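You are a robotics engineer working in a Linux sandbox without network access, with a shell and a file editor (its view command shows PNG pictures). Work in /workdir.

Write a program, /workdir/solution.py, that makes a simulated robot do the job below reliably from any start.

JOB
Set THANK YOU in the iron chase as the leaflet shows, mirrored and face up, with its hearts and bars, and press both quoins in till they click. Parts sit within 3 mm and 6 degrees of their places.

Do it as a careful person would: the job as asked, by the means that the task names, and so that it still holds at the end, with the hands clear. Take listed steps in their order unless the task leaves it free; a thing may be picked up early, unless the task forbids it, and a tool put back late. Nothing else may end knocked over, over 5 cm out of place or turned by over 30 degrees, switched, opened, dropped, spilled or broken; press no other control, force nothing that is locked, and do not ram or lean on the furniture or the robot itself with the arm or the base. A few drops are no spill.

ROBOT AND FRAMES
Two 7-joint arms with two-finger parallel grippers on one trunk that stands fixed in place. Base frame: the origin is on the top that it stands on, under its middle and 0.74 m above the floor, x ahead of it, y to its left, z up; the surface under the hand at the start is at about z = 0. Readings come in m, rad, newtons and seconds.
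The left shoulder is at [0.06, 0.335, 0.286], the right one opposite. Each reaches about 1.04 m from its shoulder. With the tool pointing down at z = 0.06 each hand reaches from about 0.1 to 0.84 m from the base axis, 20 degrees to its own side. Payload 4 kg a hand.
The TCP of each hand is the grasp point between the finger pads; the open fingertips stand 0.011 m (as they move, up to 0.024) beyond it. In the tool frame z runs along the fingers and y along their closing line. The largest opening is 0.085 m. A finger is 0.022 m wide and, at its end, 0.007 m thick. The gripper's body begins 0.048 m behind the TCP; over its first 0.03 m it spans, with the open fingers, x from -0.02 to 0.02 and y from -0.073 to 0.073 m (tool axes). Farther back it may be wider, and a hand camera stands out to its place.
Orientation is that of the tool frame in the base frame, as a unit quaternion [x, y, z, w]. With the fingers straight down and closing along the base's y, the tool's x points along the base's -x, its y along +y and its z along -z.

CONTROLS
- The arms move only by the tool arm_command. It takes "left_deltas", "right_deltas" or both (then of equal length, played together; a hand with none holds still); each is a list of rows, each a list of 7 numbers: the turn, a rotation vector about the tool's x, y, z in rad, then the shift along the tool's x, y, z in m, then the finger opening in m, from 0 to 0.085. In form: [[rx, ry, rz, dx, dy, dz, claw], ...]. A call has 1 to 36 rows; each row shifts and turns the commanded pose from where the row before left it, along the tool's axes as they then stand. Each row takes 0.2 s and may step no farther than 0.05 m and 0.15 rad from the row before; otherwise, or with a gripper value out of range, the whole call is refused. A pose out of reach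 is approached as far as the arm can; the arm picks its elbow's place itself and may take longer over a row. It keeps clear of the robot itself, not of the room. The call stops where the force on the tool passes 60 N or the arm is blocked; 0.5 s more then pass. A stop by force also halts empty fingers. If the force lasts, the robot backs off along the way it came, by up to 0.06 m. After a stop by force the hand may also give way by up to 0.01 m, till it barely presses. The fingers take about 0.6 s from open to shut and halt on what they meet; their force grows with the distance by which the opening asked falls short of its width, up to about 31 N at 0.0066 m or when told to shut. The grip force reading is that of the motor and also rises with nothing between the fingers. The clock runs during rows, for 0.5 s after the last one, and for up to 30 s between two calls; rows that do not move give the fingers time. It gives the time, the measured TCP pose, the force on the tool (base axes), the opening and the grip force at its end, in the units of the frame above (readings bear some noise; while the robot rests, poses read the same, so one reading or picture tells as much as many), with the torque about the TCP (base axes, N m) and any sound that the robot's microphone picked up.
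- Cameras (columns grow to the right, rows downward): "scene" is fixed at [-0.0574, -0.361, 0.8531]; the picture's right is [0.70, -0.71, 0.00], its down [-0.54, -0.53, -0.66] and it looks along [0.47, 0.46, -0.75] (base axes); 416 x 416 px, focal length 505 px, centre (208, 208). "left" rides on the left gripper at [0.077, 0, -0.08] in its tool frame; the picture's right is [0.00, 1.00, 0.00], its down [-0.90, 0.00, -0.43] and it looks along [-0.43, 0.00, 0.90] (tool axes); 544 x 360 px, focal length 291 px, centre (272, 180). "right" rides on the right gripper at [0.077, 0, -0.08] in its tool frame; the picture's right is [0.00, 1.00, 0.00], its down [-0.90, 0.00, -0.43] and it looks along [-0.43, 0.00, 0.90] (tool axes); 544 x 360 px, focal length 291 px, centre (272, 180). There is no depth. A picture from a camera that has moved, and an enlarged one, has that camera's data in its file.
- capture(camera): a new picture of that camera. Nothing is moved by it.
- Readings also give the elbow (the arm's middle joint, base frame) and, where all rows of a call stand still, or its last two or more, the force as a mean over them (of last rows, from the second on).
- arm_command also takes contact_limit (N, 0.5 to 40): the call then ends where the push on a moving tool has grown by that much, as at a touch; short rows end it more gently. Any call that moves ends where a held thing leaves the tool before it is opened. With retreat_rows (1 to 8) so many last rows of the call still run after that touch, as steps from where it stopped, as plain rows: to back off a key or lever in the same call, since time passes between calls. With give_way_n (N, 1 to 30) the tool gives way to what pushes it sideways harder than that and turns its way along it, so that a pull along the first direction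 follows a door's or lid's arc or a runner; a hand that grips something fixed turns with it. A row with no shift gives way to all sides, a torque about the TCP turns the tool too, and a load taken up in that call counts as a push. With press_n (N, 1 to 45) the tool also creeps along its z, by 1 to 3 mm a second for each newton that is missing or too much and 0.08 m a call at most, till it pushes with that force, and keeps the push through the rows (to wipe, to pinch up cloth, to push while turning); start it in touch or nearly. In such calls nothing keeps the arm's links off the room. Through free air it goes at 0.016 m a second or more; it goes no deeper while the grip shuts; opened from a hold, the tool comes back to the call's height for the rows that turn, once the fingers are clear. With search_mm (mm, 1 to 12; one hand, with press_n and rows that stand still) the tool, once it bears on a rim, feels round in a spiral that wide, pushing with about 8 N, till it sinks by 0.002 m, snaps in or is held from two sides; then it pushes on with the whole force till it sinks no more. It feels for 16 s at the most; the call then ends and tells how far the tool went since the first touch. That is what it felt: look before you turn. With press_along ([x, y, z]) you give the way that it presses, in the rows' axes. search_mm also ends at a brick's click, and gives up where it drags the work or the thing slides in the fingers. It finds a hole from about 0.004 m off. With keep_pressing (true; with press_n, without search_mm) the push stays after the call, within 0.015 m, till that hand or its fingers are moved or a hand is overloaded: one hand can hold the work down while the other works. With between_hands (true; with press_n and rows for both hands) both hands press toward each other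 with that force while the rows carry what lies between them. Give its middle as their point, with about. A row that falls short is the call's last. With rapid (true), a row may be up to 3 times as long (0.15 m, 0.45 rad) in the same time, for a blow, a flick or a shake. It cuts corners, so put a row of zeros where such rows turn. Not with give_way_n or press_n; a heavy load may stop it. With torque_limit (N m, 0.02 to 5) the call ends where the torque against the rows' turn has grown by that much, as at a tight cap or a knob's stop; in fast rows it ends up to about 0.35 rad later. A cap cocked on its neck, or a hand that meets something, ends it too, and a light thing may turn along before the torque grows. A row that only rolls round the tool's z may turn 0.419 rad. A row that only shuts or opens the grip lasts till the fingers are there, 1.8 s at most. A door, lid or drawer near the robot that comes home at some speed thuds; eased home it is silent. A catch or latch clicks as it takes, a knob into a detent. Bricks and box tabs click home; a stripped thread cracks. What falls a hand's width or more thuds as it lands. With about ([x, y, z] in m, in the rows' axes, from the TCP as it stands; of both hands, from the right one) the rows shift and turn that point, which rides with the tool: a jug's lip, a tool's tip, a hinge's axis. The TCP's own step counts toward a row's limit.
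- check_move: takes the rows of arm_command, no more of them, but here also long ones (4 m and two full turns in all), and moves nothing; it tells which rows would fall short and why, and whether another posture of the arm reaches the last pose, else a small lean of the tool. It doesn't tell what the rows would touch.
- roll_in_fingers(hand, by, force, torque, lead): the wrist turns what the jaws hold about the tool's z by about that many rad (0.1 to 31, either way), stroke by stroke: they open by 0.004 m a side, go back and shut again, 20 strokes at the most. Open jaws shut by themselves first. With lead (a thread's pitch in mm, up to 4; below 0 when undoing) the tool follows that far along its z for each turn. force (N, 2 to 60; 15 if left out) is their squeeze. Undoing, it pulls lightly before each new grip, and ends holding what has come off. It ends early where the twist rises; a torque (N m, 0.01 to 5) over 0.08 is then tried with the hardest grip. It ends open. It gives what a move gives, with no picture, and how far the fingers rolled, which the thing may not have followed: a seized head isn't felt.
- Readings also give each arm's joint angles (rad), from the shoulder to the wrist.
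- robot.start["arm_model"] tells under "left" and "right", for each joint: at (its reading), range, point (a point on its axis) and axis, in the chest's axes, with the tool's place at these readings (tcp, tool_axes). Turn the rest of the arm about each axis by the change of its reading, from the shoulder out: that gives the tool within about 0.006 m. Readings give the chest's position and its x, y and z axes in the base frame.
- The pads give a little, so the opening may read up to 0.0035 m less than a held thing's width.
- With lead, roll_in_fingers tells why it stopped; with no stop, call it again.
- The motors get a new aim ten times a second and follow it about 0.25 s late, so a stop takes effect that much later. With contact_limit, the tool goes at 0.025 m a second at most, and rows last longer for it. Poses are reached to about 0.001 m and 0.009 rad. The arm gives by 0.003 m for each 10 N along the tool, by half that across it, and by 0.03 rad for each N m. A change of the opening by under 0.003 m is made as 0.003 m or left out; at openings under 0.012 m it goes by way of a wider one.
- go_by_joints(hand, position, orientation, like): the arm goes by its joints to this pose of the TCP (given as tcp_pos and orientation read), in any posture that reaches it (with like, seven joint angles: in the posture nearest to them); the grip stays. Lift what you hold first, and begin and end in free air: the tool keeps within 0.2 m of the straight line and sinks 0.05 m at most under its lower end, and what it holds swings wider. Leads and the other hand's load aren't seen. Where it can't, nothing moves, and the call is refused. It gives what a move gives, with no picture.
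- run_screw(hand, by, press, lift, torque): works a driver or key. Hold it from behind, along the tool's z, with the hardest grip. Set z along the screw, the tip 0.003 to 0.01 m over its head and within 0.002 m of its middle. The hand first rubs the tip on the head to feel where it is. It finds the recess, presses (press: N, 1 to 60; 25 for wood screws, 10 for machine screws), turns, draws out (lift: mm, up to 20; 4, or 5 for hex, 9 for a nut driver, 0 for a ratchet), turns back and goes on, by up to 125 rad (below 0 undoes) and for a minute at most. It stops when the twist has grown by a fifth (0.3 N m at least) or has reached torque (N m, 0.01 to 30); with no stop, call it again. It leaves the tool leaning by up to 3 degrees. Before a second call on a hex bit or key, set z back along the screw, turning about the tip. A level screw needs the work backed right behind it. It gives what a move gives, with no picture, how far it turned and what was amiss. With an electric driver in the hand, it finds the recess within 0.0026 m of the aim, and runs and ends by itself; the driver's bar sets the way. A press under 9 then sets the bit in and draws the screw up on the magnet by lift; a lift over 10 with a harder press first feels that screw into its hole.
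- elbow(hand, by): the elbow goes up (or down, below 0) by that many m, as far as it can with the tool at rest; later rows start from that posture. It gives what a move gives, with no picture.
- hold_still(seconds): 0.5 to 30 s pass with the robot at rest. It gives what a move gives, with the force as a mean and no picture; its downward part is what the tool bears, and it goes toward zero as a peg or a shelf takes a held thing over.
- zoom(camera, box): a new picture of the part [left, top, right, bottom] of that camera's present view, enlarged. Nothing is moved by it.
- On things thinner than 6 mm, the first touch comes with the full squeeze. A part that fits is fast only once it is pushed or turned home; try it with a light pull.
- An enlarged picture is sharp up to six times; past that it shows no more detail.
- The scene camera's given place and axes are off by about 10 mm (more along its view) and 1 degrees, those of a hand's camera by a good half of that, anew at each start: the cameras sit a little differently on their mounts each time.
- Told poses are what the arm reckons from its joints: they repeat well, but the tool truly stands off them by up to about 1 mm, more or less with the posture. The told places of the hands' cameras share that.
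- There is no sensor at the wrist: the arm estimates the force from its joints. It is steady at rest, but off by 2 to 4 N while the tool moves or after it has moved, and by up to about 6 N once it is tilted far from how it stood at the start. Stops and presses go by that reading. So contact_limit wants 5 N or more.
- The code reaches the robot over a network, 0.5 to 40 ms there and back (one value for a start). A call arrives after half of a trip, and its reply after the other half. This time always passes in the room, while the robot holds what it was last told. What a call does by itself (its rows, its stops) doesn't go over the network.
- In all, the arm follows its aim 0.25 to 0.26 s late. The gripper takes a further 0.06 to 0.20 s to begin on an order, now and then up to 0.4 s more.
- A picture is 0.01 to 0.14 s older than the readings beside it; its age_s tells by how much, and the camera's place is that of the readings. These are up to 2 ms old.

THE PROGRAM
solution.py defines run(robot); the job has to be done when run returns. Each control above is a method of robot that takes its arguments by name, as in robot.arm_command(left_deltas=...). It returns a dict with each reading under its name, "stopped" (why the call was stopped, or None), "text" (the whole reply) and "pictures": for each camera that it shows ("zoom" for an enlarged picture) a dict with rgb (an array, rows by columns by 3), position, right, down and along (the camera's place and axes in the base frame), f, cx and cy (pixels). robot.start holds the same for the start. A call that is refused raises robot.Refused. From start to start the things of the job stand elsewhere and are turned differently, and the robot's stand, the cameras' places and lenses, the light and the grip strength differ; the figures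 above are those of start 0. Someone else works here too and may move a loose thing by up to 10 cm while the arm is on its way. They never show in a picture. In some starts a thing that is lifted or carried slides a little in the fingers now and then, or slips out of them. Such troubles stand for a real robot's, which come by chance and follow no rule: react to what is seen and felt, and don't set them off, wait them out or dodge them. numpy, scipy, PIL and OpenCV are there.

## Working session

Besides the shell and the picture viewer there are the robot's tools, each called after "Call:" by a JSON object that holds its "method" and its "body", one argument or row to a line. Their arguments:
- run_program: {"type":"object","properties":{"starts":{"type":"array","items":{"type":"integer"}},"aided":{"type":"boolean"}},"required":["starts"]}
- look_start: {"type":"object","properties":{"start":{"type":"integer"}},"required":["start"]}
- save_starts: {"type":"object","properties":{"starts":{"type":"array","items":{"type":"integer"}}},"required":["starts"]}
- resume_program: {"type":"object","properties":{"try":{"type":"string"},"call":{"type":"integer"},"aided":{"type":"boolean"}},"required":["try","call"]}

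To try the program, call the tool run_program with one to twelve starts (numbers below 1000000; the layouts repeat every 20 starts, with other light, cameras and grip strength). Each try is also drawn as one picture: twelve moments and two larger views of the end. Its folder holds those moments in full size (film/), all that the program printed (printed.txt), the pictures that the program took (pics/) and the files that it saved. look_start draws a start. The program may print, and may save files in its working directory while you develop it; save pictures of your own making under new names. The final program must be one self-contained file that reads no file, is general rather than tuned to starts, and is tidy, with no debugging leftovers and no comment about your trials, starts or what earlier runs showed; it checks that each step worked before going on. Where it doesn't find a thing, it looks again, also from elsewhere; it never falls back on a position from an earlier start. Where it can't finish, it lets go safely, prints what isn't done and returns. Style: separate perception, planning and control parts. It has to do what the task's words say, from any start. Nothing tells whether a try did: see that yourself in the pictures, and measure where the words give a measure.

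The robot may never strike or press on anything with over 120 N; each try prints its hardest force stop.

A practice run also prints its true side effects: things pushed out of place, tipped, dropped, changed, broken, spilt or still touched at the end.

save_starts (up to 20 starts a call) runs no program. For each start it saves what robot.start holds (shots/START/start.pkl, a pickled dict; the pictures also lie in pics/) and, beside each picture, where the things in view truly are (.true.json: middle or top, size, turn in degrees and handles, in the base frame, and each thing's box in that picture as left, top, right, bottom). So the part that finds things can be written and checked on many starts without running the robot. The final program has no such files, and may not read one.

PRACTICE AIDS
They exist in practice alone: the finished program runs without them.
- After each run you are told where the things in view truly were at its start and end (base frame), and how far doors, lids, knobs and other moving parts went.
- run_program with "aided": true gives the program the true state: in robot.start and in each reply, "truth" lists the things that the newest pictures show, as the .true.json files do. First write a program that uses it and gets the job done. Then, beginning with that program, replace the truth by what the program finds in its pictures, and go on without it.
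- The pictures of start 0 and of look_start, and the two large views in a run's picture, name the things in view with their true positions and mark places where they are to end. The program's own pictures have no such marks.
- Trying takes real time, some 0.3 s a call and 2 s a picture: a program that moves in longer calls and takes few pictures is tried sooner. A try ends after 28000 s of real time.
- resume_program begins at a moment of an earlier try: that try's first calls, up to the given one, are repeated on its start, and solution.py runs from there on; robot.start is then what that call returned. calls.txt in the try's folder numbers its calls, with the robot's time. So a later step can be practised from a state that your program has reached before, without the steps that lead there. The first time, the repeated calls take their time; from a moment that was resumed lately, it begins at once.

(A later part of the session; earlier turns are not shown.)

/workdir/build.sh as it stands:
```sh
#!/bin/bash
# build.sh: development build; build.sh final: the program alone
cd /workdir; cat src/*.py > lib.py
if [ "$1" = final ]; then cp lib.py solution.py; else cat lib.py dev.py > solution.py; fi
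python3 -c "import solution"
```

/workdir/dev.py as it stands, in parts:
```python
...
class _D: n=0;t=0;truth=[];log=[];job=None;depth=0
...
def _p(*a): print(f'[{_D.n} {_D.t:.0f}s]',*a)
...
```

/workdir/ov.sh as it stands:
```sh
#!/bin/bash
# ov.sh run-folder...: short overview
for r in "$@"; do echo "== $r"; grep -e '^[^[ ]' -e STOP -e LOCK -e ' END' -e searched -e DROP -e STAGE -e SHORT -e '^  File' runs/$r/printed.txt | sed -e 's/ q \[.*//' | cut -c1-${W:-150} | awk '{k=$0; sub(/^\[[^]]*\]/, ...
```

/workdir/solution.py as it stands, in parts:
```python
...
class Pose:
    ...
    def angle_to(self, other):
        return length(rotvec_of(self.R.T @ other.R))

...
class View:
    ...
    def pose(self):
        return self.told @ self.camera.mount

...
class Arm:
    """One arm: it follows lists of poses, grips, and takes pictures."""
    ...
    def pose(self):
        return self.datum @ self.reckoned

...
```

Call:
{"method": "run_program", "body": {
  "starts": [63,64,65,66,67,68,69,70,71,72,73,74]
}}

```text
start 63: the program ran to its end; ended at 858 s after 648 calls; force stops 0; side effects: none; picture: runs/037_start63/film.png
truly, at the start (base frame, m): letter k block middle [0.414, 0.139, 0.017], turned -123.0 degrees; letter n block middle [0.246, 0.149, 0.017], turned -30.0 degrees; letter a block middle [0.448, 0.444, 0.012], turned 50.0 degrees; letter h block middle [0.347, 0.322, 0.017], turned 128.0 degrees; letter u block middle [0.398, 0.281, 0.017], turned -158.0 degrees; letter o block middle [0.55, 0.34, 0.012], turned -140.0 degrees; letter y block middle [0.343, 0.091, 0.012], turned 85.0 degrees; heart block middle [0.107, 0.047, 0.012], turned 37.0 degrees; long bar middle [0.416, -0.164, 0.008], turned -9.0 degrees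; long bar middle [0.293, -0.36, 0.013], turned -157.0 degrees; side bar middle [0.414, -0.288, 0.013], turned -103.0 degrees; short steel quoin middle [0.164, -0.209, 0.01], turned -155.0 degrees; long brass quoin middle [0.205, -0.056, 0.01], turned 125.0 degrees; type forme leaflet middle [0.592, -0.038, 0.133], turned -90.0 degrees; letter e block middle [0.406, 0.24, 0.017], turned -86.0 degrees; letter r block middle [0.338, 0.267, 0.017], turned -94.0 degrees
truly, at the end (base frame, m): letter k block middle [0.385, 0.029, 0.02], turned -90.0 degrees; letter n block middle [0.385, 0.009, 0.02], turned -90.0 degrees; letter a block middle [0.385, -0.012, 0.02], turned -90.0 degrees; letter h block middle [0.385, -0.034, 0.02], turned -90.0 degrees; letter t block middle [0.385, -0.053, 0.02], turned -90.0 degrees; heart block middle [0.348, -0.053, 0.02], turned -90.0 degrees; letter u block middle [0.348, 0.011, 0.02], turned -90.0 degrees; letter o block middle [0.348, -0.011, 0.02], turned -90.0 degrees; letter y block middle [0.348, -0.033, 0.02], turned -90.0 degrees; heart block middle [0.348, 0.03, 0.02], turned -90.0 degrees; long bar middle [0.366, -0.011, 0.016], turned -90.0 degrees; long bar middle [0.329, -0.011, 0.016], turned 90.0 degrees; side bar middle [0.36, -0.068, 0.016], turned 0.0 degrees; short steel quoin middle [0.36, -0.087, 0.018], turned -90.0 degrees; long brass quoin middle [0.31, -0.012, 0.018], turned 90.0 degrees; axle nut middle [0.338, 0.541, 0.012], turned -90.0 degrees
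The forme is set and both quoins have clicked.

start 64: the program ran to its end; ended at 923 s after 696 calls; force stops 0; side effects: none; picture: runs/037_start64/film.png
truly, at the start (base frame, m): letter k block middle [0.618, 0.305, 0.012], turned 107.0 degrees; letter n block middle [0.217, 0.229, 0.012], turned -85.0 degrees; letter a block middle [0.167, 0.234, 0.012], turned -153.0 degrees; letter h block middle [0.224, 0.068, 0.012], turned 159.0 degrees; letter t block middle [0.503, 0.089, 0.012], turned -16.0 degrees; heart block middle [0.569, 0.479, 0.012], turned 8.0 degrees; letter u block middle [0.575, 0.278, 0.012], turned -178.0 degrees; letter o block middle [0.365, 0.357, 0.017], turned -58.0 degrees; letter y block middle [0.247, 0.124, 0.012], turned 72.0 degrees; heart block middle [0.176, 0.284, 0.012], turned -105.0 degrees; long bar middle [0.399, -0.191, 0.013], turned -122.0 degrees; long bar middle [0.282, -0.068, 0.008], turned 110.0 degrees; side bar middle [0.218, -0.388, 0.008], turned -74.0 degrees; short steel quoin middle [0.476, -0.281, 0.015], turned -78.0 degrees; long brass quoin middle [0.4, -0.426, 0.01], turned 152.0 degrees; type forme leaflet middle [0.632, 0.022, 0.133], turned -91.0 degrees
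truly, at the end (base frame, m): letter k block middle [0.435, 0.08, 0.02], turned -90.0 degrees; letter n block middle [0.435, 0.059, 0.02], turned -90.0 degrees; letter a block middle [0.435, 0.038, 0.02], turned -90.0 degrees; letter h block middle [0.435, 0.017, 0.02], turned -90.0 degrees; letter t block middle [0.435, -0.003, 0.02], turned -90.0 degrees; heart block middle [0.398, -0.003, 0.02], turned -90.0 degrees; letter u block middle [0.398, 0.061, 0.02], turned -90.0 degrees; letter o block middle [0.398, 0.039, 0.02], turned -90.0 degrees; letter y block middle [0.398, 0.017, 0.02], turned -90.0 degrees; heart block middle [0.398, 0.08, 0.02], turned -90.0 degrees; long bar middle [0.379, 0.039, 0.016], turned -90.0 degrees; long bar middle [0.416, 0.039, 0.016], turned -90.0 degrees; side bar middle [0.41, -0.018, 0.016], turned 0.0 degrees; short steel quoin middle [0.41, -0.037, 0.018], turned -90.0 degrees; long brass quoin middle [0.36, 0.038, 0.018], turned -89.0 degrees; letter r block middle [0.388, 0.317, 0.017], turned -94.0 degrees
fill long bar: the fingers met something on their way down
fill heart: the right arm fell short
fill heart: the right arm fell short
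fill steel quoin: stopped in row 5 (right hand): the held thing left the tool; the commanded pose is now the measured one
The forme is set and both quoins have clicked.

start 65: the program ran to its end; ended at 962 s after 702 calls; force stops 0; side effects: none; picture: runs/037_start65/film.png
truly, at the start (base frame, m): letter k block middle [0.163, 0.187, 0.012], turned -108.0 degrees; letter n block middle [0.349, 0.147, 0.017], turned -5.0 degrees; letter h block middle [0.471, 0.149, 0.017], turned -126.0 degrees; letter t block middle [0.239, 0.095, 0.012], turned -52.0 degrees; heart block middle [0.495, -0.103, 0.012], turned 59.0 degrees; letter u block middle [0.637, 0.24, 0.012], turned 55.0 degrees; letter o block middle [0.239, -0.037, 0.012], turned 63.0 degrees; letter y block middle [0.446, 0.45, 0.012], turned -76.0 degrees; heart block middle [0.524, 0.247, 0.012], turned -95.0 degrees; long bar middle [0.198, -0.131, 0.008], turned 157.0 degrees; long bar middle [0.381, -0.34, 0.013], turned 129.0 degrees; side bar middle [0.403, -0.262, 0.013], turned -53.0 degrees; short steel quoin middle [0.297, -0.048, 0.01], turned -169.0 degrees; long brass quoin middle [0.262, 0.026, 0.01], turned 43.0 degrees; type forme leaflet middle [0.639, -0.03, 0.133], turned -90.0 degrees; letter e block middle [0.456, 0.24, 0.017], turned -86.0 degrees
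truly, at the end (base frame, m): letter k block middle [0.435, 0.029, 0.02], turned -90.0 degrees; letter n block middle [0.435, 0.009, 0.02], turned -90.0 degrees; letter a block middle [0.435, -0.012, 0.02], turned -90.0 degrees; letter h block middle [0.435, -0.034, 0.02], turned -90.0 degrees; letter t block middle [0.435, -0.053, 0.02], turned -90.0 degrees; heart block middle [0.398, 0.03, 0.02], turned -90.0 degrees; letter u block middle [0.398, 0.011, 0.02], turned -90.0 degrees; letter o block middle [0.398, -0.011, 0.02], turned 90.0 degrees; letter y block middle [0.398, -0.033, 0.02], turned -90.0 degrees; heart block middle [0.398, -0.053, 0.02], turned -90.0 degrees; long bar middle [0.416, -0.011, 0.016], turned 90.0 degrees; long bar middle [0.379, -0.011, 0.016], turned 90.0 degrees; side bar middle [0.41, -0.068, 0.016], turned 0.0 degrees; short steel quoin middle [0.41, -0.087, 0.018], turned 90.0 degrees; long brass quoin middle [0.36, -0.012, 0.018], turned 90.0 degrees; axle nut middle [0.388, 0.541, 0.012], turned -90.0 degrees
fill H: stopped in row 4 (right hand): the held thing left the tool; the commanded pose is now the measured one
fill heart: the grip missed
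The forme is set and both quoins have clicked.

start 66: the program ran to its end; ended at 916 s after 667 calls; force stops 0; side effects: none; picture: runs/037_start66/film.png
truly, at the start (base frame, m): letter n block middle [0.285, -0.05, 0.012], turned -130.0 degrees; letter a block middle [0.566, 0.215, 0.012], turned 12.0 degrees; letter h block middle [0.432, 0.41, 0.012], turned -86.0 degrees; letter t block middle [0.493, -0.047, 0.012], turned 12.0 degrees; heart block middle [0.534, 0.385, 0.012], turned -42.0 degrees; letter u block middle [0.439, 0.202, 0.017], turned 119.0 degrees; letter o block middle [0.199, 0.065, 0.012], turned -33.0 degrees; letter y block middle [0.289, 0.023, 0.012], turned -120.0 degrees; heart block middle [0.332, 0.208, 0.017], turned -41.0 degrees; long bar middle [0.329, -0.479, 0.008], turned -39.0 degrees; long bar middle [0.339, -0.244, 0.013], turned 34.0 degrees; side bar middle [0.453, -0.371, 0.013], turned -8.0 degrees; short steel quoin middle [0.207, -0.093, 0.01], turned -125.0 degrees; long brass quoin middle [0.15, -0.336, 0.01], turned 138.0 degrees; type forme leaflet middle [0.639, -0.03, 0.133], turned -90.0 degrees; letter r block middle [0.388, 0.267, 0.017], turned -94.0 degrees
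truly, at the end (base frame, m): letter k block middle [0.435, 0.029, 0.02], turned -90.0 degrees; letter n block middle [0.435, 0.009, 0.02], turned -90.0 degrees; letter a block middle [0.435, -0.012, 0.02], turned -90.0 degrees; letter h block middle [0.435, -0.034, 0.02], turned -90.0 degrees; letter t block middle [0.435, -0.053, 0.02], turned -90.0 degrees; heart block middle [0.397, -0.053, 0.02], turned -90.0 degrees; letter u block middle [0.398, 0.011, 0.02], turned -90.0 degrees; letter o block middle [0.398, -0.011, 0.02], turned 90.0 degrees; letter y block middle [0.397, -0.033, 0.02], turned -90.0 degrees; heart block middle [0.398, 0.03, 0.02], turned -90.0 degrees; long bar middle [0.379, -0.011, 0.016], turned -90.0 degrees; long bar middle [0.416, -0.011, 0.016], turned -90.0 degrees; side bar middle [0.41, -0.068, 0.016], turned 0.0 degrees; short steel quoin middle [0.41, -0.087, 0.018], turned -90.0 degrees; long brass quoin middle [0.36, -0.012, 0.018], turned 90.0 degrees; axle nut middle [0.388, 0.541, 0.012], turned -90.0 degrees
fill A: it met something on its way down
fill brass quoin: the left arm fell short
The forme is set and both quoins have clicked.

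start 67: the program ran to its end; ended at 843 s after 617 calls; force stops 0; side effects: none; picture: runs/037_start67/film.png
truly, at the start (base frame, m): letter n block middle [0.44, 0.283, 0.017], turned 178.0 degrees; letter a block middle [0.143, 0.112, 0.012], turned 179.0 degrees; letter h block middle [0.252, -0.004, 0.012], turned -37.0 degrees; letter t block middle [0.362, 0.384, 0.012], turned -179.0 degrees; heart block middle [0.403, 0.404, 0.012], turned -3.0 degrees; letter u block middle [0.306, -0.011, 0.012], turned 98.0 degrees; letter o block middle [0.185, -0.006, 0.012], turned -30.0 degrees; letter y block middle [0.588, 0.37, 0.012], turned 162.0 degrees; heart block middle [0.588, 0.203, 0.012], turned 3.0 degrees; long bar middle [0.502, -0.158, 0.008], turned 73.0 degrees; long bar middle [0.13, -0.231, 0.008], turned -128.0 degrees; side bar middle [0.293, -0.116, 0.008], turned -104.0 degrees; short steel quoin middle [0.52, -0.519, 0.01], turned -50.0 degrees; long brass quoin middle [0.221, -0.242, 0.01], turned -156.0 degrees; letter e block middle [0.456, 0.19, 0.017], turned -86.0 degrees; letter r block middle [0.388, 0.217, 0.017], turned -94.0 degrees
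truly, at the end (base frame, m): letter k block middle [0.435, -0.02, 0.02], turned -90.0 degrees; letter n block middle [0.435, -0.041, 0.02], turned 90.0 degrees; letter a block middle [0.435, -0.062, 0.02], turned -90.0 degrees; letter h block middle [0.435, -0.083, 0.02], turned -90.0 degrees; letter t block middle [0.435, -0.103, 0.02], turned -90.0 degrees; heart block middle [0.398, -0.102, 0.02], turned -90.0 degrees; letter u block middle [0.398, -0.039, 0.02], turned -90.0 degrees; letter o block middle [0.398, -0.06, 0.02], turned 90.0 degrees; letter y block middle [0.398, -0.082, 0.02], turned -90.0 degrees; heart block middle [0.398, -0.02, 0.02], turned -90.0 degrees; long bar middle [0.416, -0.061, 0.016], turned 90.0 degrees; long bar middle [0.379, -0.061, 0.016], turned 90.0 degrees; side bar middle [0.41, -0.118, 0.016], turned 0.0 degrees; short steel quoin middle [0.41, -0.137, 0.018], turned 90.0 degrees; long brass quoin middle [0.36, -0.062, 0.018], turned 90.0 degrees; axle nut middle [0.388, 0.491, 0.012], turned -90.0 degrees
The forme is set and both quoins have clicked.

start 68: the program ran to its end; ended at 788 s after 616 calls; force stops 0; side effects: none; picture: runs/037_start68/film.png
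truly, at the start (base frame, m): letter k block middle [0.44, 0.119, 0.017], turned 85.0 degrees; letter n block middle [0.234, -0.131, 0.012], turned 51.0 degrees; letter h block middle [0.391, 0.044, 0.012], turned -92.0 degrees; letter t block middle [0.527, 0.327, 0.012], turned -155.0 degrees; heart block middle [0.438, 0.24, 0.017], turned -102.0 degrees; letter u block middle [0.252, -0.072, 0.012], turned -133.0 degrees; letter o block middle [0.498, 0.004, 0.012], turned -18.0 degrees; letter y block middle [0.489, -0.06, 0.012], turned -176.0 degrees; long bar middle [0.45, -0.333, 0.013], turned -98.0 degrees; long bar middle [0.307, -0.056, 0.008], turned -96.0 degrees; side bar middle [0.321, -0.204, 0.008], turned -180.0 degrees; short steel quoin middle [0.398, -0.365, 0.015], turned -172.0 degrees; long brass quoin middle [0.385, -0.293, 0.015], turned 92.0 degrees; letter e block middle [0.456, 0.19, 0.017], turned -86.0 degrees; letter r block middle [0.388, 0.217, 0.017], turned -94.0 degrees; wood type tray middle [0.388, 0.19, 0.005], turned -90.0 degrees
truly, at the end (base frame, m): letter k block middle [0.435, -0.021, 0.02], turned -90.0 degrees; letter n block middle [0.435, -0.041, 0.02], turned 90.0 degrees; letter a block middle [0.435, -0.062, 0.02], turned -90.0 degrees; letter h block middle [0.435, -0.084, 0.02], turned -90.0 degrees; letter t block middle [0.435, -0.103, 0.02], turned -90.0 degrees; heart block middle [0.398, -0.02, 0.02], turned -90.0 degrees; letter u block middle [0.398, -0.039, 0.02], turned -90.0 degrees; letter o block middle [0.398, -0.061, 0.02], turned -90.0 degrees; letter y block middle [0.398, -0.083, 0.02], turned -90.0 degrees; heart block middle [0.398, -0.103, 0.02], turned -90.0 degrees; long bar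 middle [0.379, -0.061, 0.016], turned -90.0 degrees; long bar middle [0.416, -0.061, 0.016], turned -90.0 degrees; side bar middle [0.41, -0.118, 0.016], turned -180.0 degrees; short steel quoin middle [0.41, -0.137, 0.018], turned -90.0 degrees; long brass quoin middle [0.36, -0.062, 0.018], turned -90.0 degrees; axle nut middle [0.388, 0.491, 0.012], turned -90.0 degrees
The forme is set and both quoins have clicked.

start 69: the program ran to its end; ended at 908 s after 665 calls; force stops 0; side effects: none; picture: runs/037_start69/film.png
truly, at the start (base frame, m): letter k block middle [0.358, 0.072, 0.012], turned 103.0 degrees; letter n block middle [-0.008, 0.121, 0.012], turned 171.0 degrees; letter a block middle [0.192, 0.185, 0.017], turned -121.0 degrees; letter h block middle [0.123, -0.083, 0.012], turned -176.0 degrees; letter t block middle [0.396, 0.354, 0.012], turned 122.0 degrees; heart block middle [0.136, 0.049, 0.012], turned 63.0 degrees; letter u block middle [0.518, 0.229, 0.012], turned -72.0 degrees; letter o block middle [0.357, -0.04, 0.012], turned -135.0 degrees; heart block middle [0.294, 0.386, 0.012], turned -96.0 degrees; long bar middle [0.018, -0.162, 0.008], turned 127.0 degrees; long bar middle [0.207, -0.185, 0.013], turned -2.0 degrees; side bar middle [0.378, -0.325, 0.008], turned -83.0 degrees; short steel quoin middle [0.139, -0.018, 0.01], turned 103.0 degrees; long brass quoin middle [0.395, -0.499, 0.01], turned -168.0 degrees; type forme leaflet middle [0.489, -0.03, 0.133], turned -90.0 degrees; letter e block middle [0.306, 0.24, 0.017], turned -86.0 degrees
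truly, at the end (base frame, m): letter k block middle [0.285, 0.029, 0.02], turned -90.0 degrees; letter n block middle [0.285, 0.009, 0.02], turned 90.0 degrees; letter a block middle [0.285, -0.012, 0.02], turned -90.0 degrees; letter h block middle [0.285, -0.034, 0.02], turned -90.0 degrees; letter t block middle [0.285, -0.053, 0.02], turned -90.0 degrees; heart block middle [0.248, 0.03, 0.02], turned -90.0 degrees; letter u block middle [0.248, 0.011, 0.02], turned -90.0 degrees; letter o block middle [0.248, -0.011, 0.02], turned -90.0 degrees; letter y block middle [0.248, -0.033, 0.02], turned -90.0 degrees; heart block middle [0.248, -0.053, 0.02], turned -90.0 degrees; long bar middle [0.229, -0.011, 0.016], turned -90.0 degrees; long bar middle [0.266, -0.011, 0.016], turned -90.0 degrees; side bar middle [0.26, -0.068, 0.016], turned 0.0 degrees; short steel quoin middle [0.26, -0.087, 0.018], turned 90.0 degrees; long brass quoin middle [0.21, -0.012, 0.018], turned -90.0 degrees; cross screw middle [0.298, 0.541, 0.014], turned -90.0 degrees
The forme is set and both quoins have clicked.

start 70: the program ran to its end; ended at 1046 s after 763 calls; force stops 0; side effects: none; picture: runs/037_start70/film.png
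truly, at the start (base frame, m): letter k block middle [0.54, 0.232, 0.012], turned -33.0 degrees; letter n block middle [0.2, 0.179, 0.012], turned -12.0 degrees; letter a block middle [0.262, 0.084, 0.017], turned 8.0 degrees; letter h block middle [0.282, 0.166, 0.017], turned -147.0 degrees; letter t block middle [0.238, -0.059, 0.012], turned 146.0 degrees; heart block middle [0.202, -0.105, 0.012], turned -76.0 degrees; letter u block middle [0.134, -0.157, 0.012], turned 87.0 degrees; letter o block middle [0.33, 0.255, 0.017], turned -116.0 degrees; letter y block middle [0.456, -0.012, 0.012], turned 136.0 degrees; heart block middle [0.395, 0.342, 0.012], turned 154.0 degrees; long bar middle [0.528, -0.433, 0.008], turned -109.0 degrees; long bar middle [0.382, -0.391, 0.013], turned 148.0 degrees; side bar middle [0.437, -0.25, 0.008], turned 171.0 degrees; long brass quoin middle [0.261, -0.307, 0.015], turned -25.0 degrees; type forme leaflet middle [0.592, -0.151, 0.133], turned -89.0 degrees; axle nut middle [0.338, 0.441, 0.012], turned -90.0 degrees
truly, at the end (base frame, m): letter k block middle [0.385, -0.07, 0.02], turned -90.0 degrees; letter n block middle [0.385, -0.091, 0.02], turned 90.0 degrees; letter a block middle [0.385, -0.112, 0.02], turned -90.0 degrees; letter h block middle [0.385, -0.133, 0.02], turned -90.0 degrees; letter t block middle [0.385, -0.153, 0.02], turned -90.0 degrees; heart block middle [0.348, -0.07, 0.02], turned -90.0 degrees; letter u block middle [0.348, -0.089, 0.02], turned -90.0 degrees; letter o block middle [0.348, -0.111, 0.02], turned -90.0 degrees; letter y block middle [0.348, -0.133, 0.02], turned -90.0 degrees; heart block middle [0.348, -0.153, 0.02], turned -90.0 degrees; long bar middle [0.329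, -0.111, 0.016], turned -90.0 degrees; long bar middle [0.366, -0.111, 0.016], turned 90.0 degrees; side bar middle [0.36, -0.168, 0.016], turned -180.0 degrees; short steel quoin middle [0.36, -0.187, 0.018], turned -90.0 degrees; long brass quoin middle [0.31, -0.112, 0.018], turned 89.0 degrees; axle nut middle [0.338, 0.441, 0.012], turned -90.0 degrees
fill N: the grip missed
fill steel quoin: the left arm fell short
fill steel quoin: the left arm fell short
The forme is set and both quoins have clicked.

start 71: the program ran to its end; ended at 802 s after 626 calls; force stops 0; side effects: none; picture: runs/037_start71/film.png
truly, at the start (base frame, m): letter k block middle [0.447, 0.094, 0.017], turned 29.0 degrees; letter n block middle [0.204, 0.079, 0.012], turned -109.0 degrees; letter a block middle [0.131, -0.018, 0.012], turned -5.0 degrees; letter h block middle [0.203, 0.33, 0.012], turned -108.0 degrees; letter t block middle [0.503, 0.32, 0.012], turned -27.0 degrees; letter u block middle [0.233, -0.074, 0.012], turned 43.0 degrees; letter o block middle [0.335, 0.099, 0.017], turned -171.0 degrees; letter y block middle [0.313, 0.037, 0.017], turned -120.0 degrees; heart block middle [0.269, 0.144, 0.017], turned -20.0 degrees; long bar middle [0.247, -0.341, 0.013], turned -83.0 degrees; side bar middle [0.514, -0.412, 0.008], turned -69.0 degrees; short steel quoin middle [0.136, -0.456, 0.01], turned -17.0 degrees; long brass quoin middle [0.221, -0.16, 0.01], turned 155.0 degrees; letter e block middle [0.423, 0.131, 0.017], turned -84.0 degrees; letter r block middle [0.354, 0.155, 0.017], turned -92.0 degrees; type forme leaflet middle [0.599, -0.111, 0.133], turned -89.0 degrees
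truly, at the end (base frame, m): letter k block middle [0.385, -0.07, 0.02], turned -90.0 degrees; letter n block middle [0.385, -0.091, 0.02], turned -90.0 degrees; letter a block middle [0.385, -0.112, 0.02], turned -90.0 degrees; letter h block middle [0.385, -0.133, 0.02], turned -90.0 degrees; letter t block middle [0.385, -0.153, 0.02], turned -90.0 degrees; heart block middle [0.348, -0.152, 0.02], turned -90.0 degrees; letter u block middle [0.348, -0.089, 0.02], turned -90.0 degrees; letter o block middle [0.348, -0.11, 0.02], turned 90.0 degrees; letter y block middle [0.348, -0.132, 0.02], turned -90.0 degrees; heart block middle [0.348, -0.07, 0.02], turned -90.0 degrees; long bar middle [0.366, -0.111, 0.016], turned 90.0 degrees; long bar middle [0.329, -0.111, 0.016], turned 90.0 degrees; side bar middle [0.36, -0.168, 0.016], turned 0.0 degrees; short steel quoin middle [0.36, -0.187, 0.018], turned 90.0 degrees; long brass quoin middle [0.31, -0.112, 0.018], turned 90.0 degrees; cross screw middle [0.398, 0.441, 0.014], turned -90.0 degrees
The forme is set and both quoins have clicked.

start 72: the program ran to its end; ended at 869 s after 645 calls; force stops 0; side effects: none; picture: runs/037_start72/film.png
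truly, at the start (base frame, m): letter k block middle [0.432, 0.453, 0.012], turned 139.0 degrees; letter n block middle [0.25, 0.045, 0.012], turned -107.0 degrees; letter a block middle [0.204, 0.033, 0.012], turned -97.0 degrees; letter h block middle [0.302, 0.201, 0.017], turned -50.0 degrees; letter t block middle [0.107, 0.099, 0.012], turned -129.0 degrees; heart block middle [0.467, 0.375, 0.012], turned 121.0 degrees; letter u block middle [0.439, -0.137, 0.012], turned 34.0 degrees; letter o block middle [0.559, 0.203, 0.012], turned -2.0 degrees; letter y block middle [0.403, 0.092, 0.012], turned 73.0 degrees; heart block middle [0.365, 0.344, 0.017], turned 144.0 degrees; long bar middle [0.165, -0.182, 0.008], turned -106.0 degrees; side bar middle [0.328, -0.295, 0.013], turned -78.0 degrees; short steel quoin middle [0.341, -0.386, 0.015], turned -45.0 degrees; long brass quoin middle [0.201, -0.054, 0.01], turned -9.0 degrees; type forme leaflet middle [0.574, -0.066, 0.133], turned -90.0 degrees; cross screw middle [0.398, 0.541, 0.014], turned -90.0 degrees
truly, at the end (base frame, m): letter k block middle [0.385, 0.029, 0.02], turned -90.0 degrees; letter n block middle [0.385, 0.009, 0.02], turned -90.0 degrees; letter a block middle [0.385, -0.012, 0.02], turned -90.0 degrees; letter h block middle [0.385, -0.034, 0.02], turned -90.0 degrees; letter t block middle [0.385, -0.053, 0.02], turned -90.0 degrees; heart block middle [0.348, -0.053, 0.02], turned -90.0 degrees; letter u block middle [0.348, 0.011, 0.02], turned -90.0 degrees; letter o block middle [0.348, -0.011, 0.02], turned -90.0 degrees; letter y block middle [0.348, -0.033, 0.02], turned -90.0 degrees; heart block middle [0.348, 0.03, 0.02], turned -90.0 degrees; long bar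 middle [0.329, -0.011, 0.016], turned -90.0 degrees; long bar middle [0.366, -0.011, 0.016], turned 90.0 degrees; side bar middle [0.36, -0.068, 0.016], turned -180.0 degrees; short steel quoin middle [0.36, -0.087, 0.018], turned -90.0 degrees; long brass quoin middle [0.31, -0.012, 0.018], turned 91.0 degrees; axle nut middle [0.338, 0.541, 0.012], turned -90.0 degrees
fill heart: stopped in row 11 (left hand): the held thing left the tool; the commanded pose is now the measured one
The forme is set and both quoins have clicked.

start 73: the program ran to its end; ended at 862 s after 632 calls; force stops 0; side effects: none; picture: runs/037_start73/film.png
truly, at the start (base frame, m): letter k block middle [0.286, 0.27, 0.012], turned -128.0 degrees; letter n block middle [0.123, -0.116, 0.012], turned 17.0 degrees; letter a block middle [0.514, -0.166, 0.012], turned -12.0 degrees; letter h block middle [0.201, 0.159, 0.012], turned 94.0 degrees; letter t block middle [0.667, 0.127, 0.012], turned 177.0 degrees; heart block middle [0.188, 0.0, 0.012], turned 159.0 degrees; letter u block middle [0.581, 0.256, 0.012], turned -90.0 degrees; letter o block middle [0.419, 0.044, 0.017], turned 57.0 degrees; letter y block middle [0.235, -0.199, 0.012], turned 95.0 degrees; heart block middle [0.514, 0.286, 0.012], turned -58.0 degrees; long bar middle [0.41, -0.61, 0.008], turned -168.0 degrees; long bar middle [0.45, -0.493, 0.013], turned -20.0 degrees; side bar middle [0.142, -0.218, 0.008], turned -89.0 degrees; short steel quoin middle [0.257, -0.584, 0.01], turned 6.0 degrees; long brass quoin middle [0.385, -0.372, 0.015], turned 34.0 degrees; type forme leaflet middle [0.651, -0.19, 0.133], turned -90.0 degrees
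truly, at the end (base frame, m): letter k block middle [0.435, -0.12, 0.02], turned -90.0 degrees; letter n block middle [0.435, -0.141, 0.02], turned -90.0 degrees; letter a block middle [0.435, -0.162, 0.02], turned -90.0 degrees; letter h block middle [0.435, -0.183, 0.02], turned -90.0 degrees; letter t block middle [0.435, -0.203, 0.02], turned -90.0 degrees; heart block middle [0.398, -0.12, 0.02], turned -90.0 degrees; letter u block middle [0.398, -0.139, 0.02], turned -90.0 degrees; letter o block middle [0.398, -0.161, 0.02], turned 90.0 degrees; letter y block middle [0.398, -0.183, 0.02], turned -90.0 degrees; heart block middle [0.398, -0.203, 0.02], turned -90.0 degrees; long bar middle [0.379, -0.161, 0.016], turned -90.0 degrees; long bar middle [0.417, -0.161, 0.016], turned 90.0 degrees; side bar middle [0.411, -0.219, 0.016], turned 0.0 degrees; short steel quoin middle [0.41, -0.237, 0.018], turned 90.0 degrees; long brass quoin middle [0.36, -0.162, 0.018], turned -90.0 degrees; handle block middle [0.448, 0.524, 0.036], turned -90.0 degrees
The forme is set and both quoins have clicked.

start 74: the program ran to its end; ended at 949 s after 722 calls; force stops 0; side effects: none; picture: runs/037_start74/film.png
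truly, at the start (base frame, m): letter k block middle [0.567, 0.168, 0.012], turned 134.0 degrees; letter n block middle [0.475, 0.24, 0.017], turned -55.0 degrees; letter a block middle [0.174, 0.094, 0.012], turned -86.0 degrees; letter h block middle [0.48, 0.284, 0.017], turned -67.0 degrees; heart block middle [0.461, 0.355, 0.012], turned 63.0 degrees; letter u block middle [0.291, -0.058, 0.012], turned -37.0 degrees; letter o block middle [0.594, 0.234, 0.012], turned 175.0 degrees; letter y block middle [0.46, 0.126, 0.017], turned -102.0 degrees; heart block middle [0.504, 0.028, 0.012], turned -69.0 degrees; long bar middle [0.136, -0.229, 0.008], turned -104.0 degrees; long bar middle [0.488, -0.42, 0.013], turned 117.0 degrees; side bar middle [0.235, -0.099, 0.008], turned 117.0 degrees; short steel quoin middle [0.272, -0.002, 0.01], turned -2.0 degrees; long brass quoin middle [0.356, -0.365, 0.015], turned 94.0 degrees; letter e block middle [0.456, 0.19, 0.017], turned -86.0 degrees; letter r block middle [0.388, 0.217, 0.017], turned -94.0 degrees
truly, at the end (base frame, m): letter k block middle [0.435, -0.02, 0.02], turned -90.0 degrees; letter n block middle [0.435, -0.041, 0.02], turned -90.0 degrees; letter a block middle [0.435, -0.062, 0.02], turned -90.0 degrees; letter h block middle [0.435, -0.083, 0.02], turned -90.0 degrees; letter t block middle [0.435, -0.103, 0.02], turned -90.0 degrees; heart block middle [0.398, -0.103, 0.02], turned -90.0 degrees; letter u block middle [0.398, -0.039, 0.02], turned -90.0 degrees; letter o block middle [0.398, -0.061, 0.02], turned 90.0 degrees; letter y block middle [0.398, -0.083, 0.02], turned -90.0 degrees; heart block middle [0.398, -0.02, 0.02], turned -90.0 degrees; long bar middle [0.379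, -0.061, 0.016], turned 90.0 degrees; long bar middle [0.416, -0.061, 0.016], turned 90.0 degrees; side bar middle [0.41, -0.118, 0.016], turned -180.0 degrees; short steel quoin middle [0.41, -0.137, 0.018], turned -91.0 degrees; long brass quoin middle [0.36, -0.062, 0.018], turned -90.0 degrees; axle nut middle [0.388, 0.491, 0.012], turned -90.0 degrees
fill long bar: it is not where it was
fill long bar: stopped in row 5 (right hand): the held thing left the tool; the commanded pose is now the measured one
fill long bar: it was not found
The forme is set and both quoins have clicked.
```

```bash
cd /workdir; ls runs/037_start66; ls runs/037_start66/pics | wc -l; ls runs/037_start66/pics | sed -n 1,12p; cat runs/037_start66/printed.txt
```

```text
calls.txt
film
film.png
pics
printed.txt
solution.py
248
000_left.json
000_left.png
000_right.json
000_right.png
000_scene.json
000_scene.png
009_left.json
009_left.png
012_left.json
012_left.png
016_left.json
016_left.png
fill A: it met something on its way down
fill brass quoin: the left arm fell short
The forme is set and both quoins have clicked.
```

View /workdir/runs/037_start70/film.png

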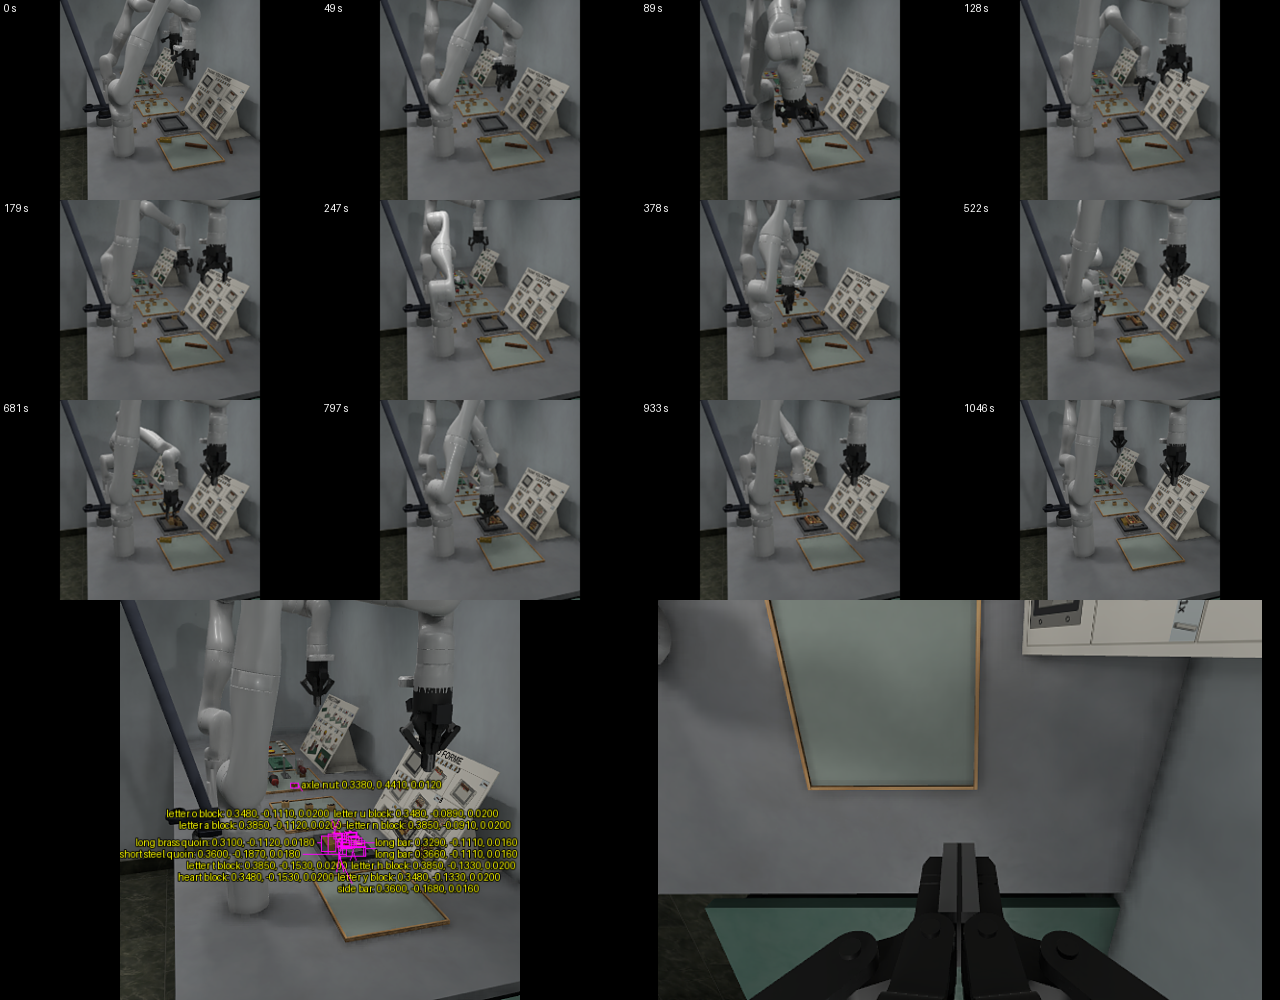

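```bash
cd /workdir; cp solution.py final_v6.py; sed -i "s/_p('SHORT',r\['text'\]\[:160\].replace('\\\\n',' '))/_p('SHORT',[l[:200] for l in r['text'].split('\\\\n') if 'short' in l or 'reach' in l])/" dev.py; grep -n "SHORT" dev.py; cat >> dev.py <<'E'
_follow=Arm.follow
def _follow2(s,poses,**o):
    try: _follow(s,poses,**o)
    except Trouble as t:
        if 'short' in str(t): _p('SHORT by',_tb.extract_stack()[-3].name,_tb.extract_stack()[-4].name,'held' if s.held else 'empty',poses[-1].p*1e3,(s.pose.p-poses[-1].p)*1e3,round(s.pose.angle_to(poses[-1]),2),'q',np.array(s.joints),'F',_D.force(s.side))
        raise
Arm.follow=_follow2
E
./build.sh
```

```text
17:            if k=='arm_command' and not r.get('stopped') and ('short' in r['text'] or 'reach' in r['text']): _p('SHORT',[l[:200] for l in r['text'].split('\n') if 'short' in l or 'reach' in l])
```

Call:
{"method": "run_program", "body": {
  "starts": [66,70,74],
  "aided": true
}}

```text
start 66: the program ran to its end; ended at 1115 s after 857 calls; force stops 0; side effects: none; picture: runs/038_start66/film.png
truly, at the start (base frame, m): letter n block middle [0.285, -0.05, 0.012], turned -130.0 degrees; letter a block middle [0.566, 0.215, 0.012], turned 12.0 degrees; letter h block middle [0.432, 0.41, 0.012], turned -86.0 degrees; letter t block middle [0.493, -0.047, 0.012], turned 12.0 degrees; heart block middle [0.534, 0.385, 0.012], turned -42.0 degrees; letter u block middle [0.439, 0.202, 0.017], turned 119.0 degrees; letter o block middle [0.199, 0.065, 0.012], turned -33.0 degrees; letter y block middle [0.289, 0.023, 0.012], turned -120.0 degrees; heart block middle [0.332, 0.208, 0.017], turned -41.0 degrees; long bar middle [0.329, -0.479, 0.008], turned -39.0 degrees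; long bar middle [0.339, -0.244, 0.013], turned 34.0 degrees; side bar middle [0.453, -0.371, 0.013], turned -8.0 degrees; short steel quoin middle [0.207, -0.093, 0.01], turned -125.0 degrees; long brass quoin middle [0.15, -0.336, 0.01], turned 138.0 degrees; type forme leaflet middle [0.639, -0.03, 0.133], turned -90.0 degrees; letter r block middle [0.388, 0.267, 0.017], turned -94.0 degrees
truly, at the end (base frame, m): letter k block middle [0.435, 0.029, 0.02], turned -90.0 degrees; letter n block middle [0.435, 0.009, 0.02], turned -90.0 degrees; letter a block middle [0.435, -0.012, 0.02], turned -90.0 degrees; letter h block middle [0.435, -0.034, 0.02], turned -90.0 degrees; letter t block middle [0.435, -0.053, 0.02], turned -90.0 degrees; heart block middle [0.398, -0.053, 0.02], turned -90.0 degrees; letter u block middle [0.398, 0.011, 0.02], turned -90.0 degrees; letter o block middle [0.398, -0.011, 0.02], turned 90.0 degrees; letter y block middle [0.398, -0.033, 0.02], turned -90.0 degrees; heart block middle [0.398, 0.03, 0.02], turned -90.0 degrees; long bar middle [0.379, -0.011, 0.016], turned -90.0 degrees; long bar middle [0.416, -0.011, 0.016], turned -90.0 degrees; side bar middle [0.41, -0.068, 0.016], turned 0.0 degrees; short steel quoin middle [0.41, -0.087, 0.018], turned -90.0 degrees; long brass quoin middle [0.36, -0.012, 0.018], turned 90.0 degrees; axle nut middle [0.388, 0.541, 0.012], turned -90.0 degrees
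                                                                                                                                                                                                                                                                                                                                                                                                                                                                                                                                                                                                                                                                                                                                                                                                                                                                                                                                                                                                                                                                                                                                                                                                                                                                                                                                                                                                                                                                                                                                                                                                                                                                                                                                                                                                                                                                                                                                                                                                                                                                                                                                                                                                                                                                                                                                                                                                                                                                                                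                                                                                                  .

start 70: the program ran to its end; ended at 865 s after 636 calls; force stops 0; side effects: none; picture: runs/038_start70/film.png
truly, at the start (base frame, m): letter k block middle [0.54, 0.232, 0.012], turned -33.0 degrees; letter n block middle [0.2, 0.179, 0.012], turned -12.0 degrees; letter a block middle [0.262, 0.084, 0.017], turned 8.0 degrees; letter h block middle [0.282, 0.166, 0.017], turned -147.0 degrees; letter t block middle [0.238, -0.059, 0.012], turned 146.0 degrees; heart block middle [0.202, -0.105, 0.012], turned -76.0 degrees; letter u block middle [0.134, -0.157, 0.012], turned 87.0 degrees; letter o block middle [0.33, 0.255, 0.017], turned -116.0 degrees; letter y block middle [0.456, -0.012, 0.012], turned 136.0 degrees; heart block middle [0.395, 0.342, 0.012], turned 154.0 degrees; long bar middle [0.528, -0.433, 0.008], turned -109.0 degrees; long bar middle [0.382, -0.391, 0.013], turned 148.0 degrees; side bar middle [0.437, -0.25, 0.008], turned 171.0 degrees; long brass quoin middle [0.261, -0.307, 0.015], turned -25.0 degrees; type forme leaflet middle [0.592, -0.151, 0.133], turned -89.0 degrees; axle nut middle [0.338, 0.441, 0.012], turned -90.0 degrees
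truly, at the end (base frame, m): letter k block middle [0.385, -0.071, 0.02], turned -90.0 degrees; letter n block middle [0.385, -0.091, 0.02], turned -90.0 degrees; letter a block middle [0.385, -0.112, 0.02], turned -90.0 degrees; letter h block middle [0.385, -0.134, 0.02], turned -90.0 degrees; letter t block middle [0.385, -0.153, 0.02], turned -90.0 degrees; heart block middle [0.348, -0.07, 0.02], turned -90.0 degrees; letter u block middle [0.348, -0.089, 0.02], turned -90.0 degrees; letter o block middle [0.348, -0.111, 0.02], turned -90.0 degrees; letter y block middle [0.348, -0.133, 0.02], turned -90.0 degrees; heart block middle [0.348, -0.153, 0.02], turned -90.0 degrees; long bar middle [0.329, -0.111, 0.016], turned -90.0 degrees; long bar middle [0.366, -0.111, 0.016], turned 90.0 degrees; side bar middle [0.36, -0.168, 0.016], turned 180.0 degrees; short steel quoin middle [0.36, -0.187, 0.018], turned -90.0 degrees; long brass quoin middle [0.31, -0.112, 0.018], turned -90.0 degrees; axle nut middle [0.338, 0.441, 0.012], turned -90.0 degrees
                                                                                                                                                                                                                                                                                                                                                                                                                                                                                                                                                                                                                                                                                                                                                                                                                                                                                                                                                                                                                                                                                                                                                                                                                                                                                                                                                                       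                                                                                                                                                                                                                                                                                                                                                                                                                                                                                                                                                                                                                                                                                                                                                                                                                                                                                                                                                                                                                                                                                                                                                                                                                           .

start 74: the program ran to its end; ended at 816 s after 621 calls; force stops 0; side effects: none; picture: runs/038_start74/film.png
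truly, at the start (base frame, m): letter k block middle [0.567, 0.168, 0.012], turned 134.0 degrees; letter n block middle [0.475, 0.24, 0.017], turned -55.0 degrees; letter a block middle [0.174, 0.094, 0.012], turned -86.0 degrees; letter h block middle [0.48, 0.284, 0.017], turned -67.0 degrees; heart block middle [0.461, 0.355, 0.012], turned 63.0 degrees; letter u block middle [0.291, -0.058, 0.012], turned -37.0 degrees; letter o block middle [0.594, 0.234, 0.012], turned 175.0 degrees; letter y block middle [0.46, 0.126, 0.017], turned -102.0 degrees; heart block middle [0.504, 0.028, 0.012], turned -69.0 degrees; long bar middle [0.136, -0.229, 0.008], turned -104.0 degrees; long bar middle [0.488, -0.42, 0.013], turned 117.0 degrees; side bar middle [0.235, -0.099, 0.008], turned 117.0 degrees; short steel quoin middle [0.272, -0.002, 0.01], turned -2.0 degrees; long brass quoin middle [0.356, -0.365, 0.015], turned 94.0 degrees; letter e block middle [0.456, 0.19, 0.017], turned -86.0 degrees; letter r block middle [0.388, 0.217, 0.017], turned -94.0 degrees
truly, at the end (base frame, m): letter k block middle [0.435, -0.02, 0.02], turned -90.0 degrees; letter n block middle [0.435, -0.041, 0.02], turned -90.0 degrees; letter a block middle [0.435, -0.062, 0.02], turned -90.0 degrees; letter h block middle [0.435, -0.083, 0.02], turned -90.0 degrees; letter t block middle [0.435, -0.103, 0.02], turned -90.0 degrees; heart block middle [0.398, -0.103, 0.02], turned -90.0 degrees; letter u block middle [0.398, -0.039, 0.02], turned -90.0 degrees; letter o block middle [0.398, -0.061, 0.02], turned 90.0 degrees; letter y block middle [0.398, -0.083, 0.02], turned -90.0 degrees; heart block middle [0.398, -0.02, 0.02], turned -90.0 degrees; long bar middle [0.416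, -0.061, 0.016], turned 90.0 degrees; long bar middle [0.379, -0.061, 0.016], turned 90.0 degrees; side bar middle [0.41, -0.118, 0.016], turned -180.0 degrees; short steel quoin middle [0.41, -0.137, 0.018], turned -90.0 degrees; long brass quoin middle [0.36, -0.062, 0.018], turned -90.0 degrees; axle nut middle [0.388, 0.491, 0.012], turned -90.0 degrees
                                                                                                                                                                                                                                                                                                                                                                                                                                                                                                                                                                                                                                                                                                                                                                                                                                                                                                                                                                                                                                                                                                                                                                                                                                                                                                                                                                                                                                                                                                                                                                                                                                                                                                                                                                                                                                                                                                                                                                                                                                                                                                                       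                                                                                                                                                                                                                                                                                                                                                                                                                                                                           .
```

```bash
cd /workdir; cp final_v6.py solution.py; W=230 ./ov.sh $(ls runs | grep ^038) | grep -v -e 'LOCK.*True' -e END; grep 'SHORT by' runs/038*/printed.txt | cut -c1-250
```

```text
== 038_start66
fill N: it is not where it was
[157 170s] searched N N 0.96 [202. -24.  13.]
[192 218s]   plan left STAGE [ 450.  -210.    10.6] c11.3 lean 10
[198 231s]   plan left STAGE [ 450.  -210.    10.6] c11.1 lean 10
[454 600s] STOP stopped in row 5 (left hand): the held thing left the tool; the commanded pose is now the 
fill Y: stopped in row 5 (left hand): the held thing left the tool; the commanded pose is now the measured one
[459 604s] searched Y Y 0.97 [288.  25.  13.]
[598 807s] SHORT ["left hand out of reach, approached as far as the arm can: row 2 (row 2: the arm would meet the robot's body; short by 0.003 m and 0.0 rad)"]
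[610 819s] SHORT ["right hand out of reach, approached as far as the arm can: row 2 (row 2: the arm would meet the robot's body; short by 0.004 m and 0.0 rad)"]
fill brass quoin: it is not where it was
[612 820s] searched brass quoin None
fill brass quoin: it was not found
[687 903s] searched brass quoin brass quoin 0.97 [ 150. -335.   12.]
[694 911s]   plan right STAGE [ 360. -240.   10.] c12.8 lean 40
[708 935s] SHORT ["right hand out of reach, approached as far as the arm can: row 2 (row 2: the arm would meet the robot's body; short by 0.005 m and 0.0 rad)"]
[715 944s]   plan right STAGE [ 360. -240.   10.] c12.7 lean 40
[732 972s] SHORT ["right hand out of reach, approached as far as the arm can: row 1 (row 1: the arm would meet the robot's body; short by 0.004 m and 0.0 rad)"]
[732 972s] SHORT by carry_over transfer held [ 158.3 -325.9   71.8] [ -0.1   0.2 -35.1] 0.0
[733 973s] SHORT ["right hand out of reach, approached as far as the arm can: row 1 (row 1: the arm would meet the robot's body; short by 0.012 m and 0.0 rad)"]
[733 973s] SHORT by carry_over transfer held [ 158.2 -325.7   71.9] [  0.    0.  -35.4] 0.0
fill brass quoin: the right arm fell short
[737 978s] SHORT ["right hand out of reach, approached as far as the arm can: row 1 (row 1: the arm would meet the robot's body; short by 0.005 m and 0.0 rad)"]
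[737 978s] SHORT by let_go get_clear empty [ 158.4 -325.7   60. ] [  0.    0.  -24.8] 0.0
fill brass quoin: the right arm fell short
[738 978s] SHORT ["right hand out of reach, approached as far as the arm can: row 1 (row 1: the arm would meet the robot's body; short by 0.012 m and 0.0 rad)"]
[750 992s] SHORT ["right hand out of reach, approached as far as the arm can: row 2 (row 2: the arm would meet the robot's body; short by 0.005 m and 0.0 rad)"]
[762 1005s] SHORT ["left hand out of reach, approached as far as the arm can: row 1 (row 1: the arm would meet the robot's body; short by 0.006 m and 0.0 rad)"]
[762 1005s] SHORT by take f empty [ 157.2 -329.8   56.9] [ 1.  -0.3 24.5] 0.01
fill brass quoin: the left arm fell short
[772 1012s] SHORT ["left hand out of reach, approached as far as the arm can: row 1 (row 1: the arm would meet the robot's body; short by 0.008 m and 0.0 rad)"]
[772 1012s] SHORT by take f empty [ 158.3 -329.3   51.9] [ 1.2 -0.4 27.2] 0.0
fill brass quoin: the left arm fell short
[785 1023s]   plan left STAGE [ 360. -240.   10.] c13.2 lean 40
[792 1032s] SHORT ["left hand out of reach, approached as far as the arm can: row 1 (row 1: the arm would meet the robot's body; short by 0.007 m and 0.0 rad)"]
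[792 1032s] SHORT by take f empty [ 157.5 -329.8   53.7] [ 1.1  1.5 24.3] 0.01
fill brass quoin: the left arm fell short
[796 1034s] SHORT ["left hand out of reach, approached as far as the arm can: row 1 (row 1: the arm would meet the robot's body; short by 0.002 m and 0.14 rad)"]
[796 1034s] SHORT by look_before_taking fetch empty [ 198.8 -366.1   94.9] [-40.2  37.8 -16.9] 3.14
fill brass quoin: the left arm fell short
The forme is set and both quoins have clicked.
== 038_start70
[173 187s] searched N N 0.84 [199. 176.  13.]
[596 800s]   plan left STAGE [330.  90.  10.] c13.3 lean 0
The forme is set and both quoins have clicked.
== 038_start74
The forme is set and both quoins have clicked.
runs/038_start66/printed.txt:[732 972s] SHORT by carry_over transfer held [ 158.3 -325.9   71.8] [ -0.1   0.2 -35.1] 0.0 q [0.7 0.9 0.1 2.3 0.1 0.8 0.1] F [ 0.3  0.5 -3.5]
runs/038_start66/printed.txt:[733 973s] SHORT by carry_over transfer held [ 158.2 -325.7   71.9] [  0.    0.  -35.4] 0.0 q [0.7 0.9 0.1 2.3 0.1 0.8 0.1] F [ 0.4  0.5 -3.8]
runs/038_start66/printed.txt:[737 978s] SHORT by let_go get_clear empty [ 158.4 -325.7   60. ] [  0.    0.  -24.8] 0.0 q [0.7 0.9 0.1 2.3 0.1 0.8 0.1] F [ 0.7  0.3 -2.6]
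runs/038_start66/printed.txt:[762 1005s] SHORT by take f empty [ 157.2 -329.8   56.9] [ 1.  -0.3 24.5] 0.01 q [ 1.2  0.9 -0.1  1.3 -0.6  0.8 -1.6] F [-0.3  0.  -1.3]
runs/038_start66/printed.txt:[772 1012s] SHORT by take f empty [ 158.3 -329.3   51.9] [ 1.2 -0.4 27.2] 0.0 q [ 0.8  1.1 -0.5  1.4 -0.8  0.6 -1.2] F [-0.5 -0.1 -1. ]
runs/038_start66/printed.txt:[792 1032s] SHORT by take f empty [ 157.5 -329.8   53.7] [ 1.1  1.5 24.3] 0.01 q [ 0.7  1.1 -0.8  1.4  0.1  0.6  1.2] F [-0.5 -0.6 -0.1]
runs/038_start66/printed.txt:[796 1034s] SHORT by look_before_taking fetch empty [ 198.8 -366.1   94.9] [-40.2  37.8 -16.9] 3.14 q [ 0.7  1.1 -0.8  1.4  0.1  0.6  1.2] F [-0.6 -0.5 -0.1]
```

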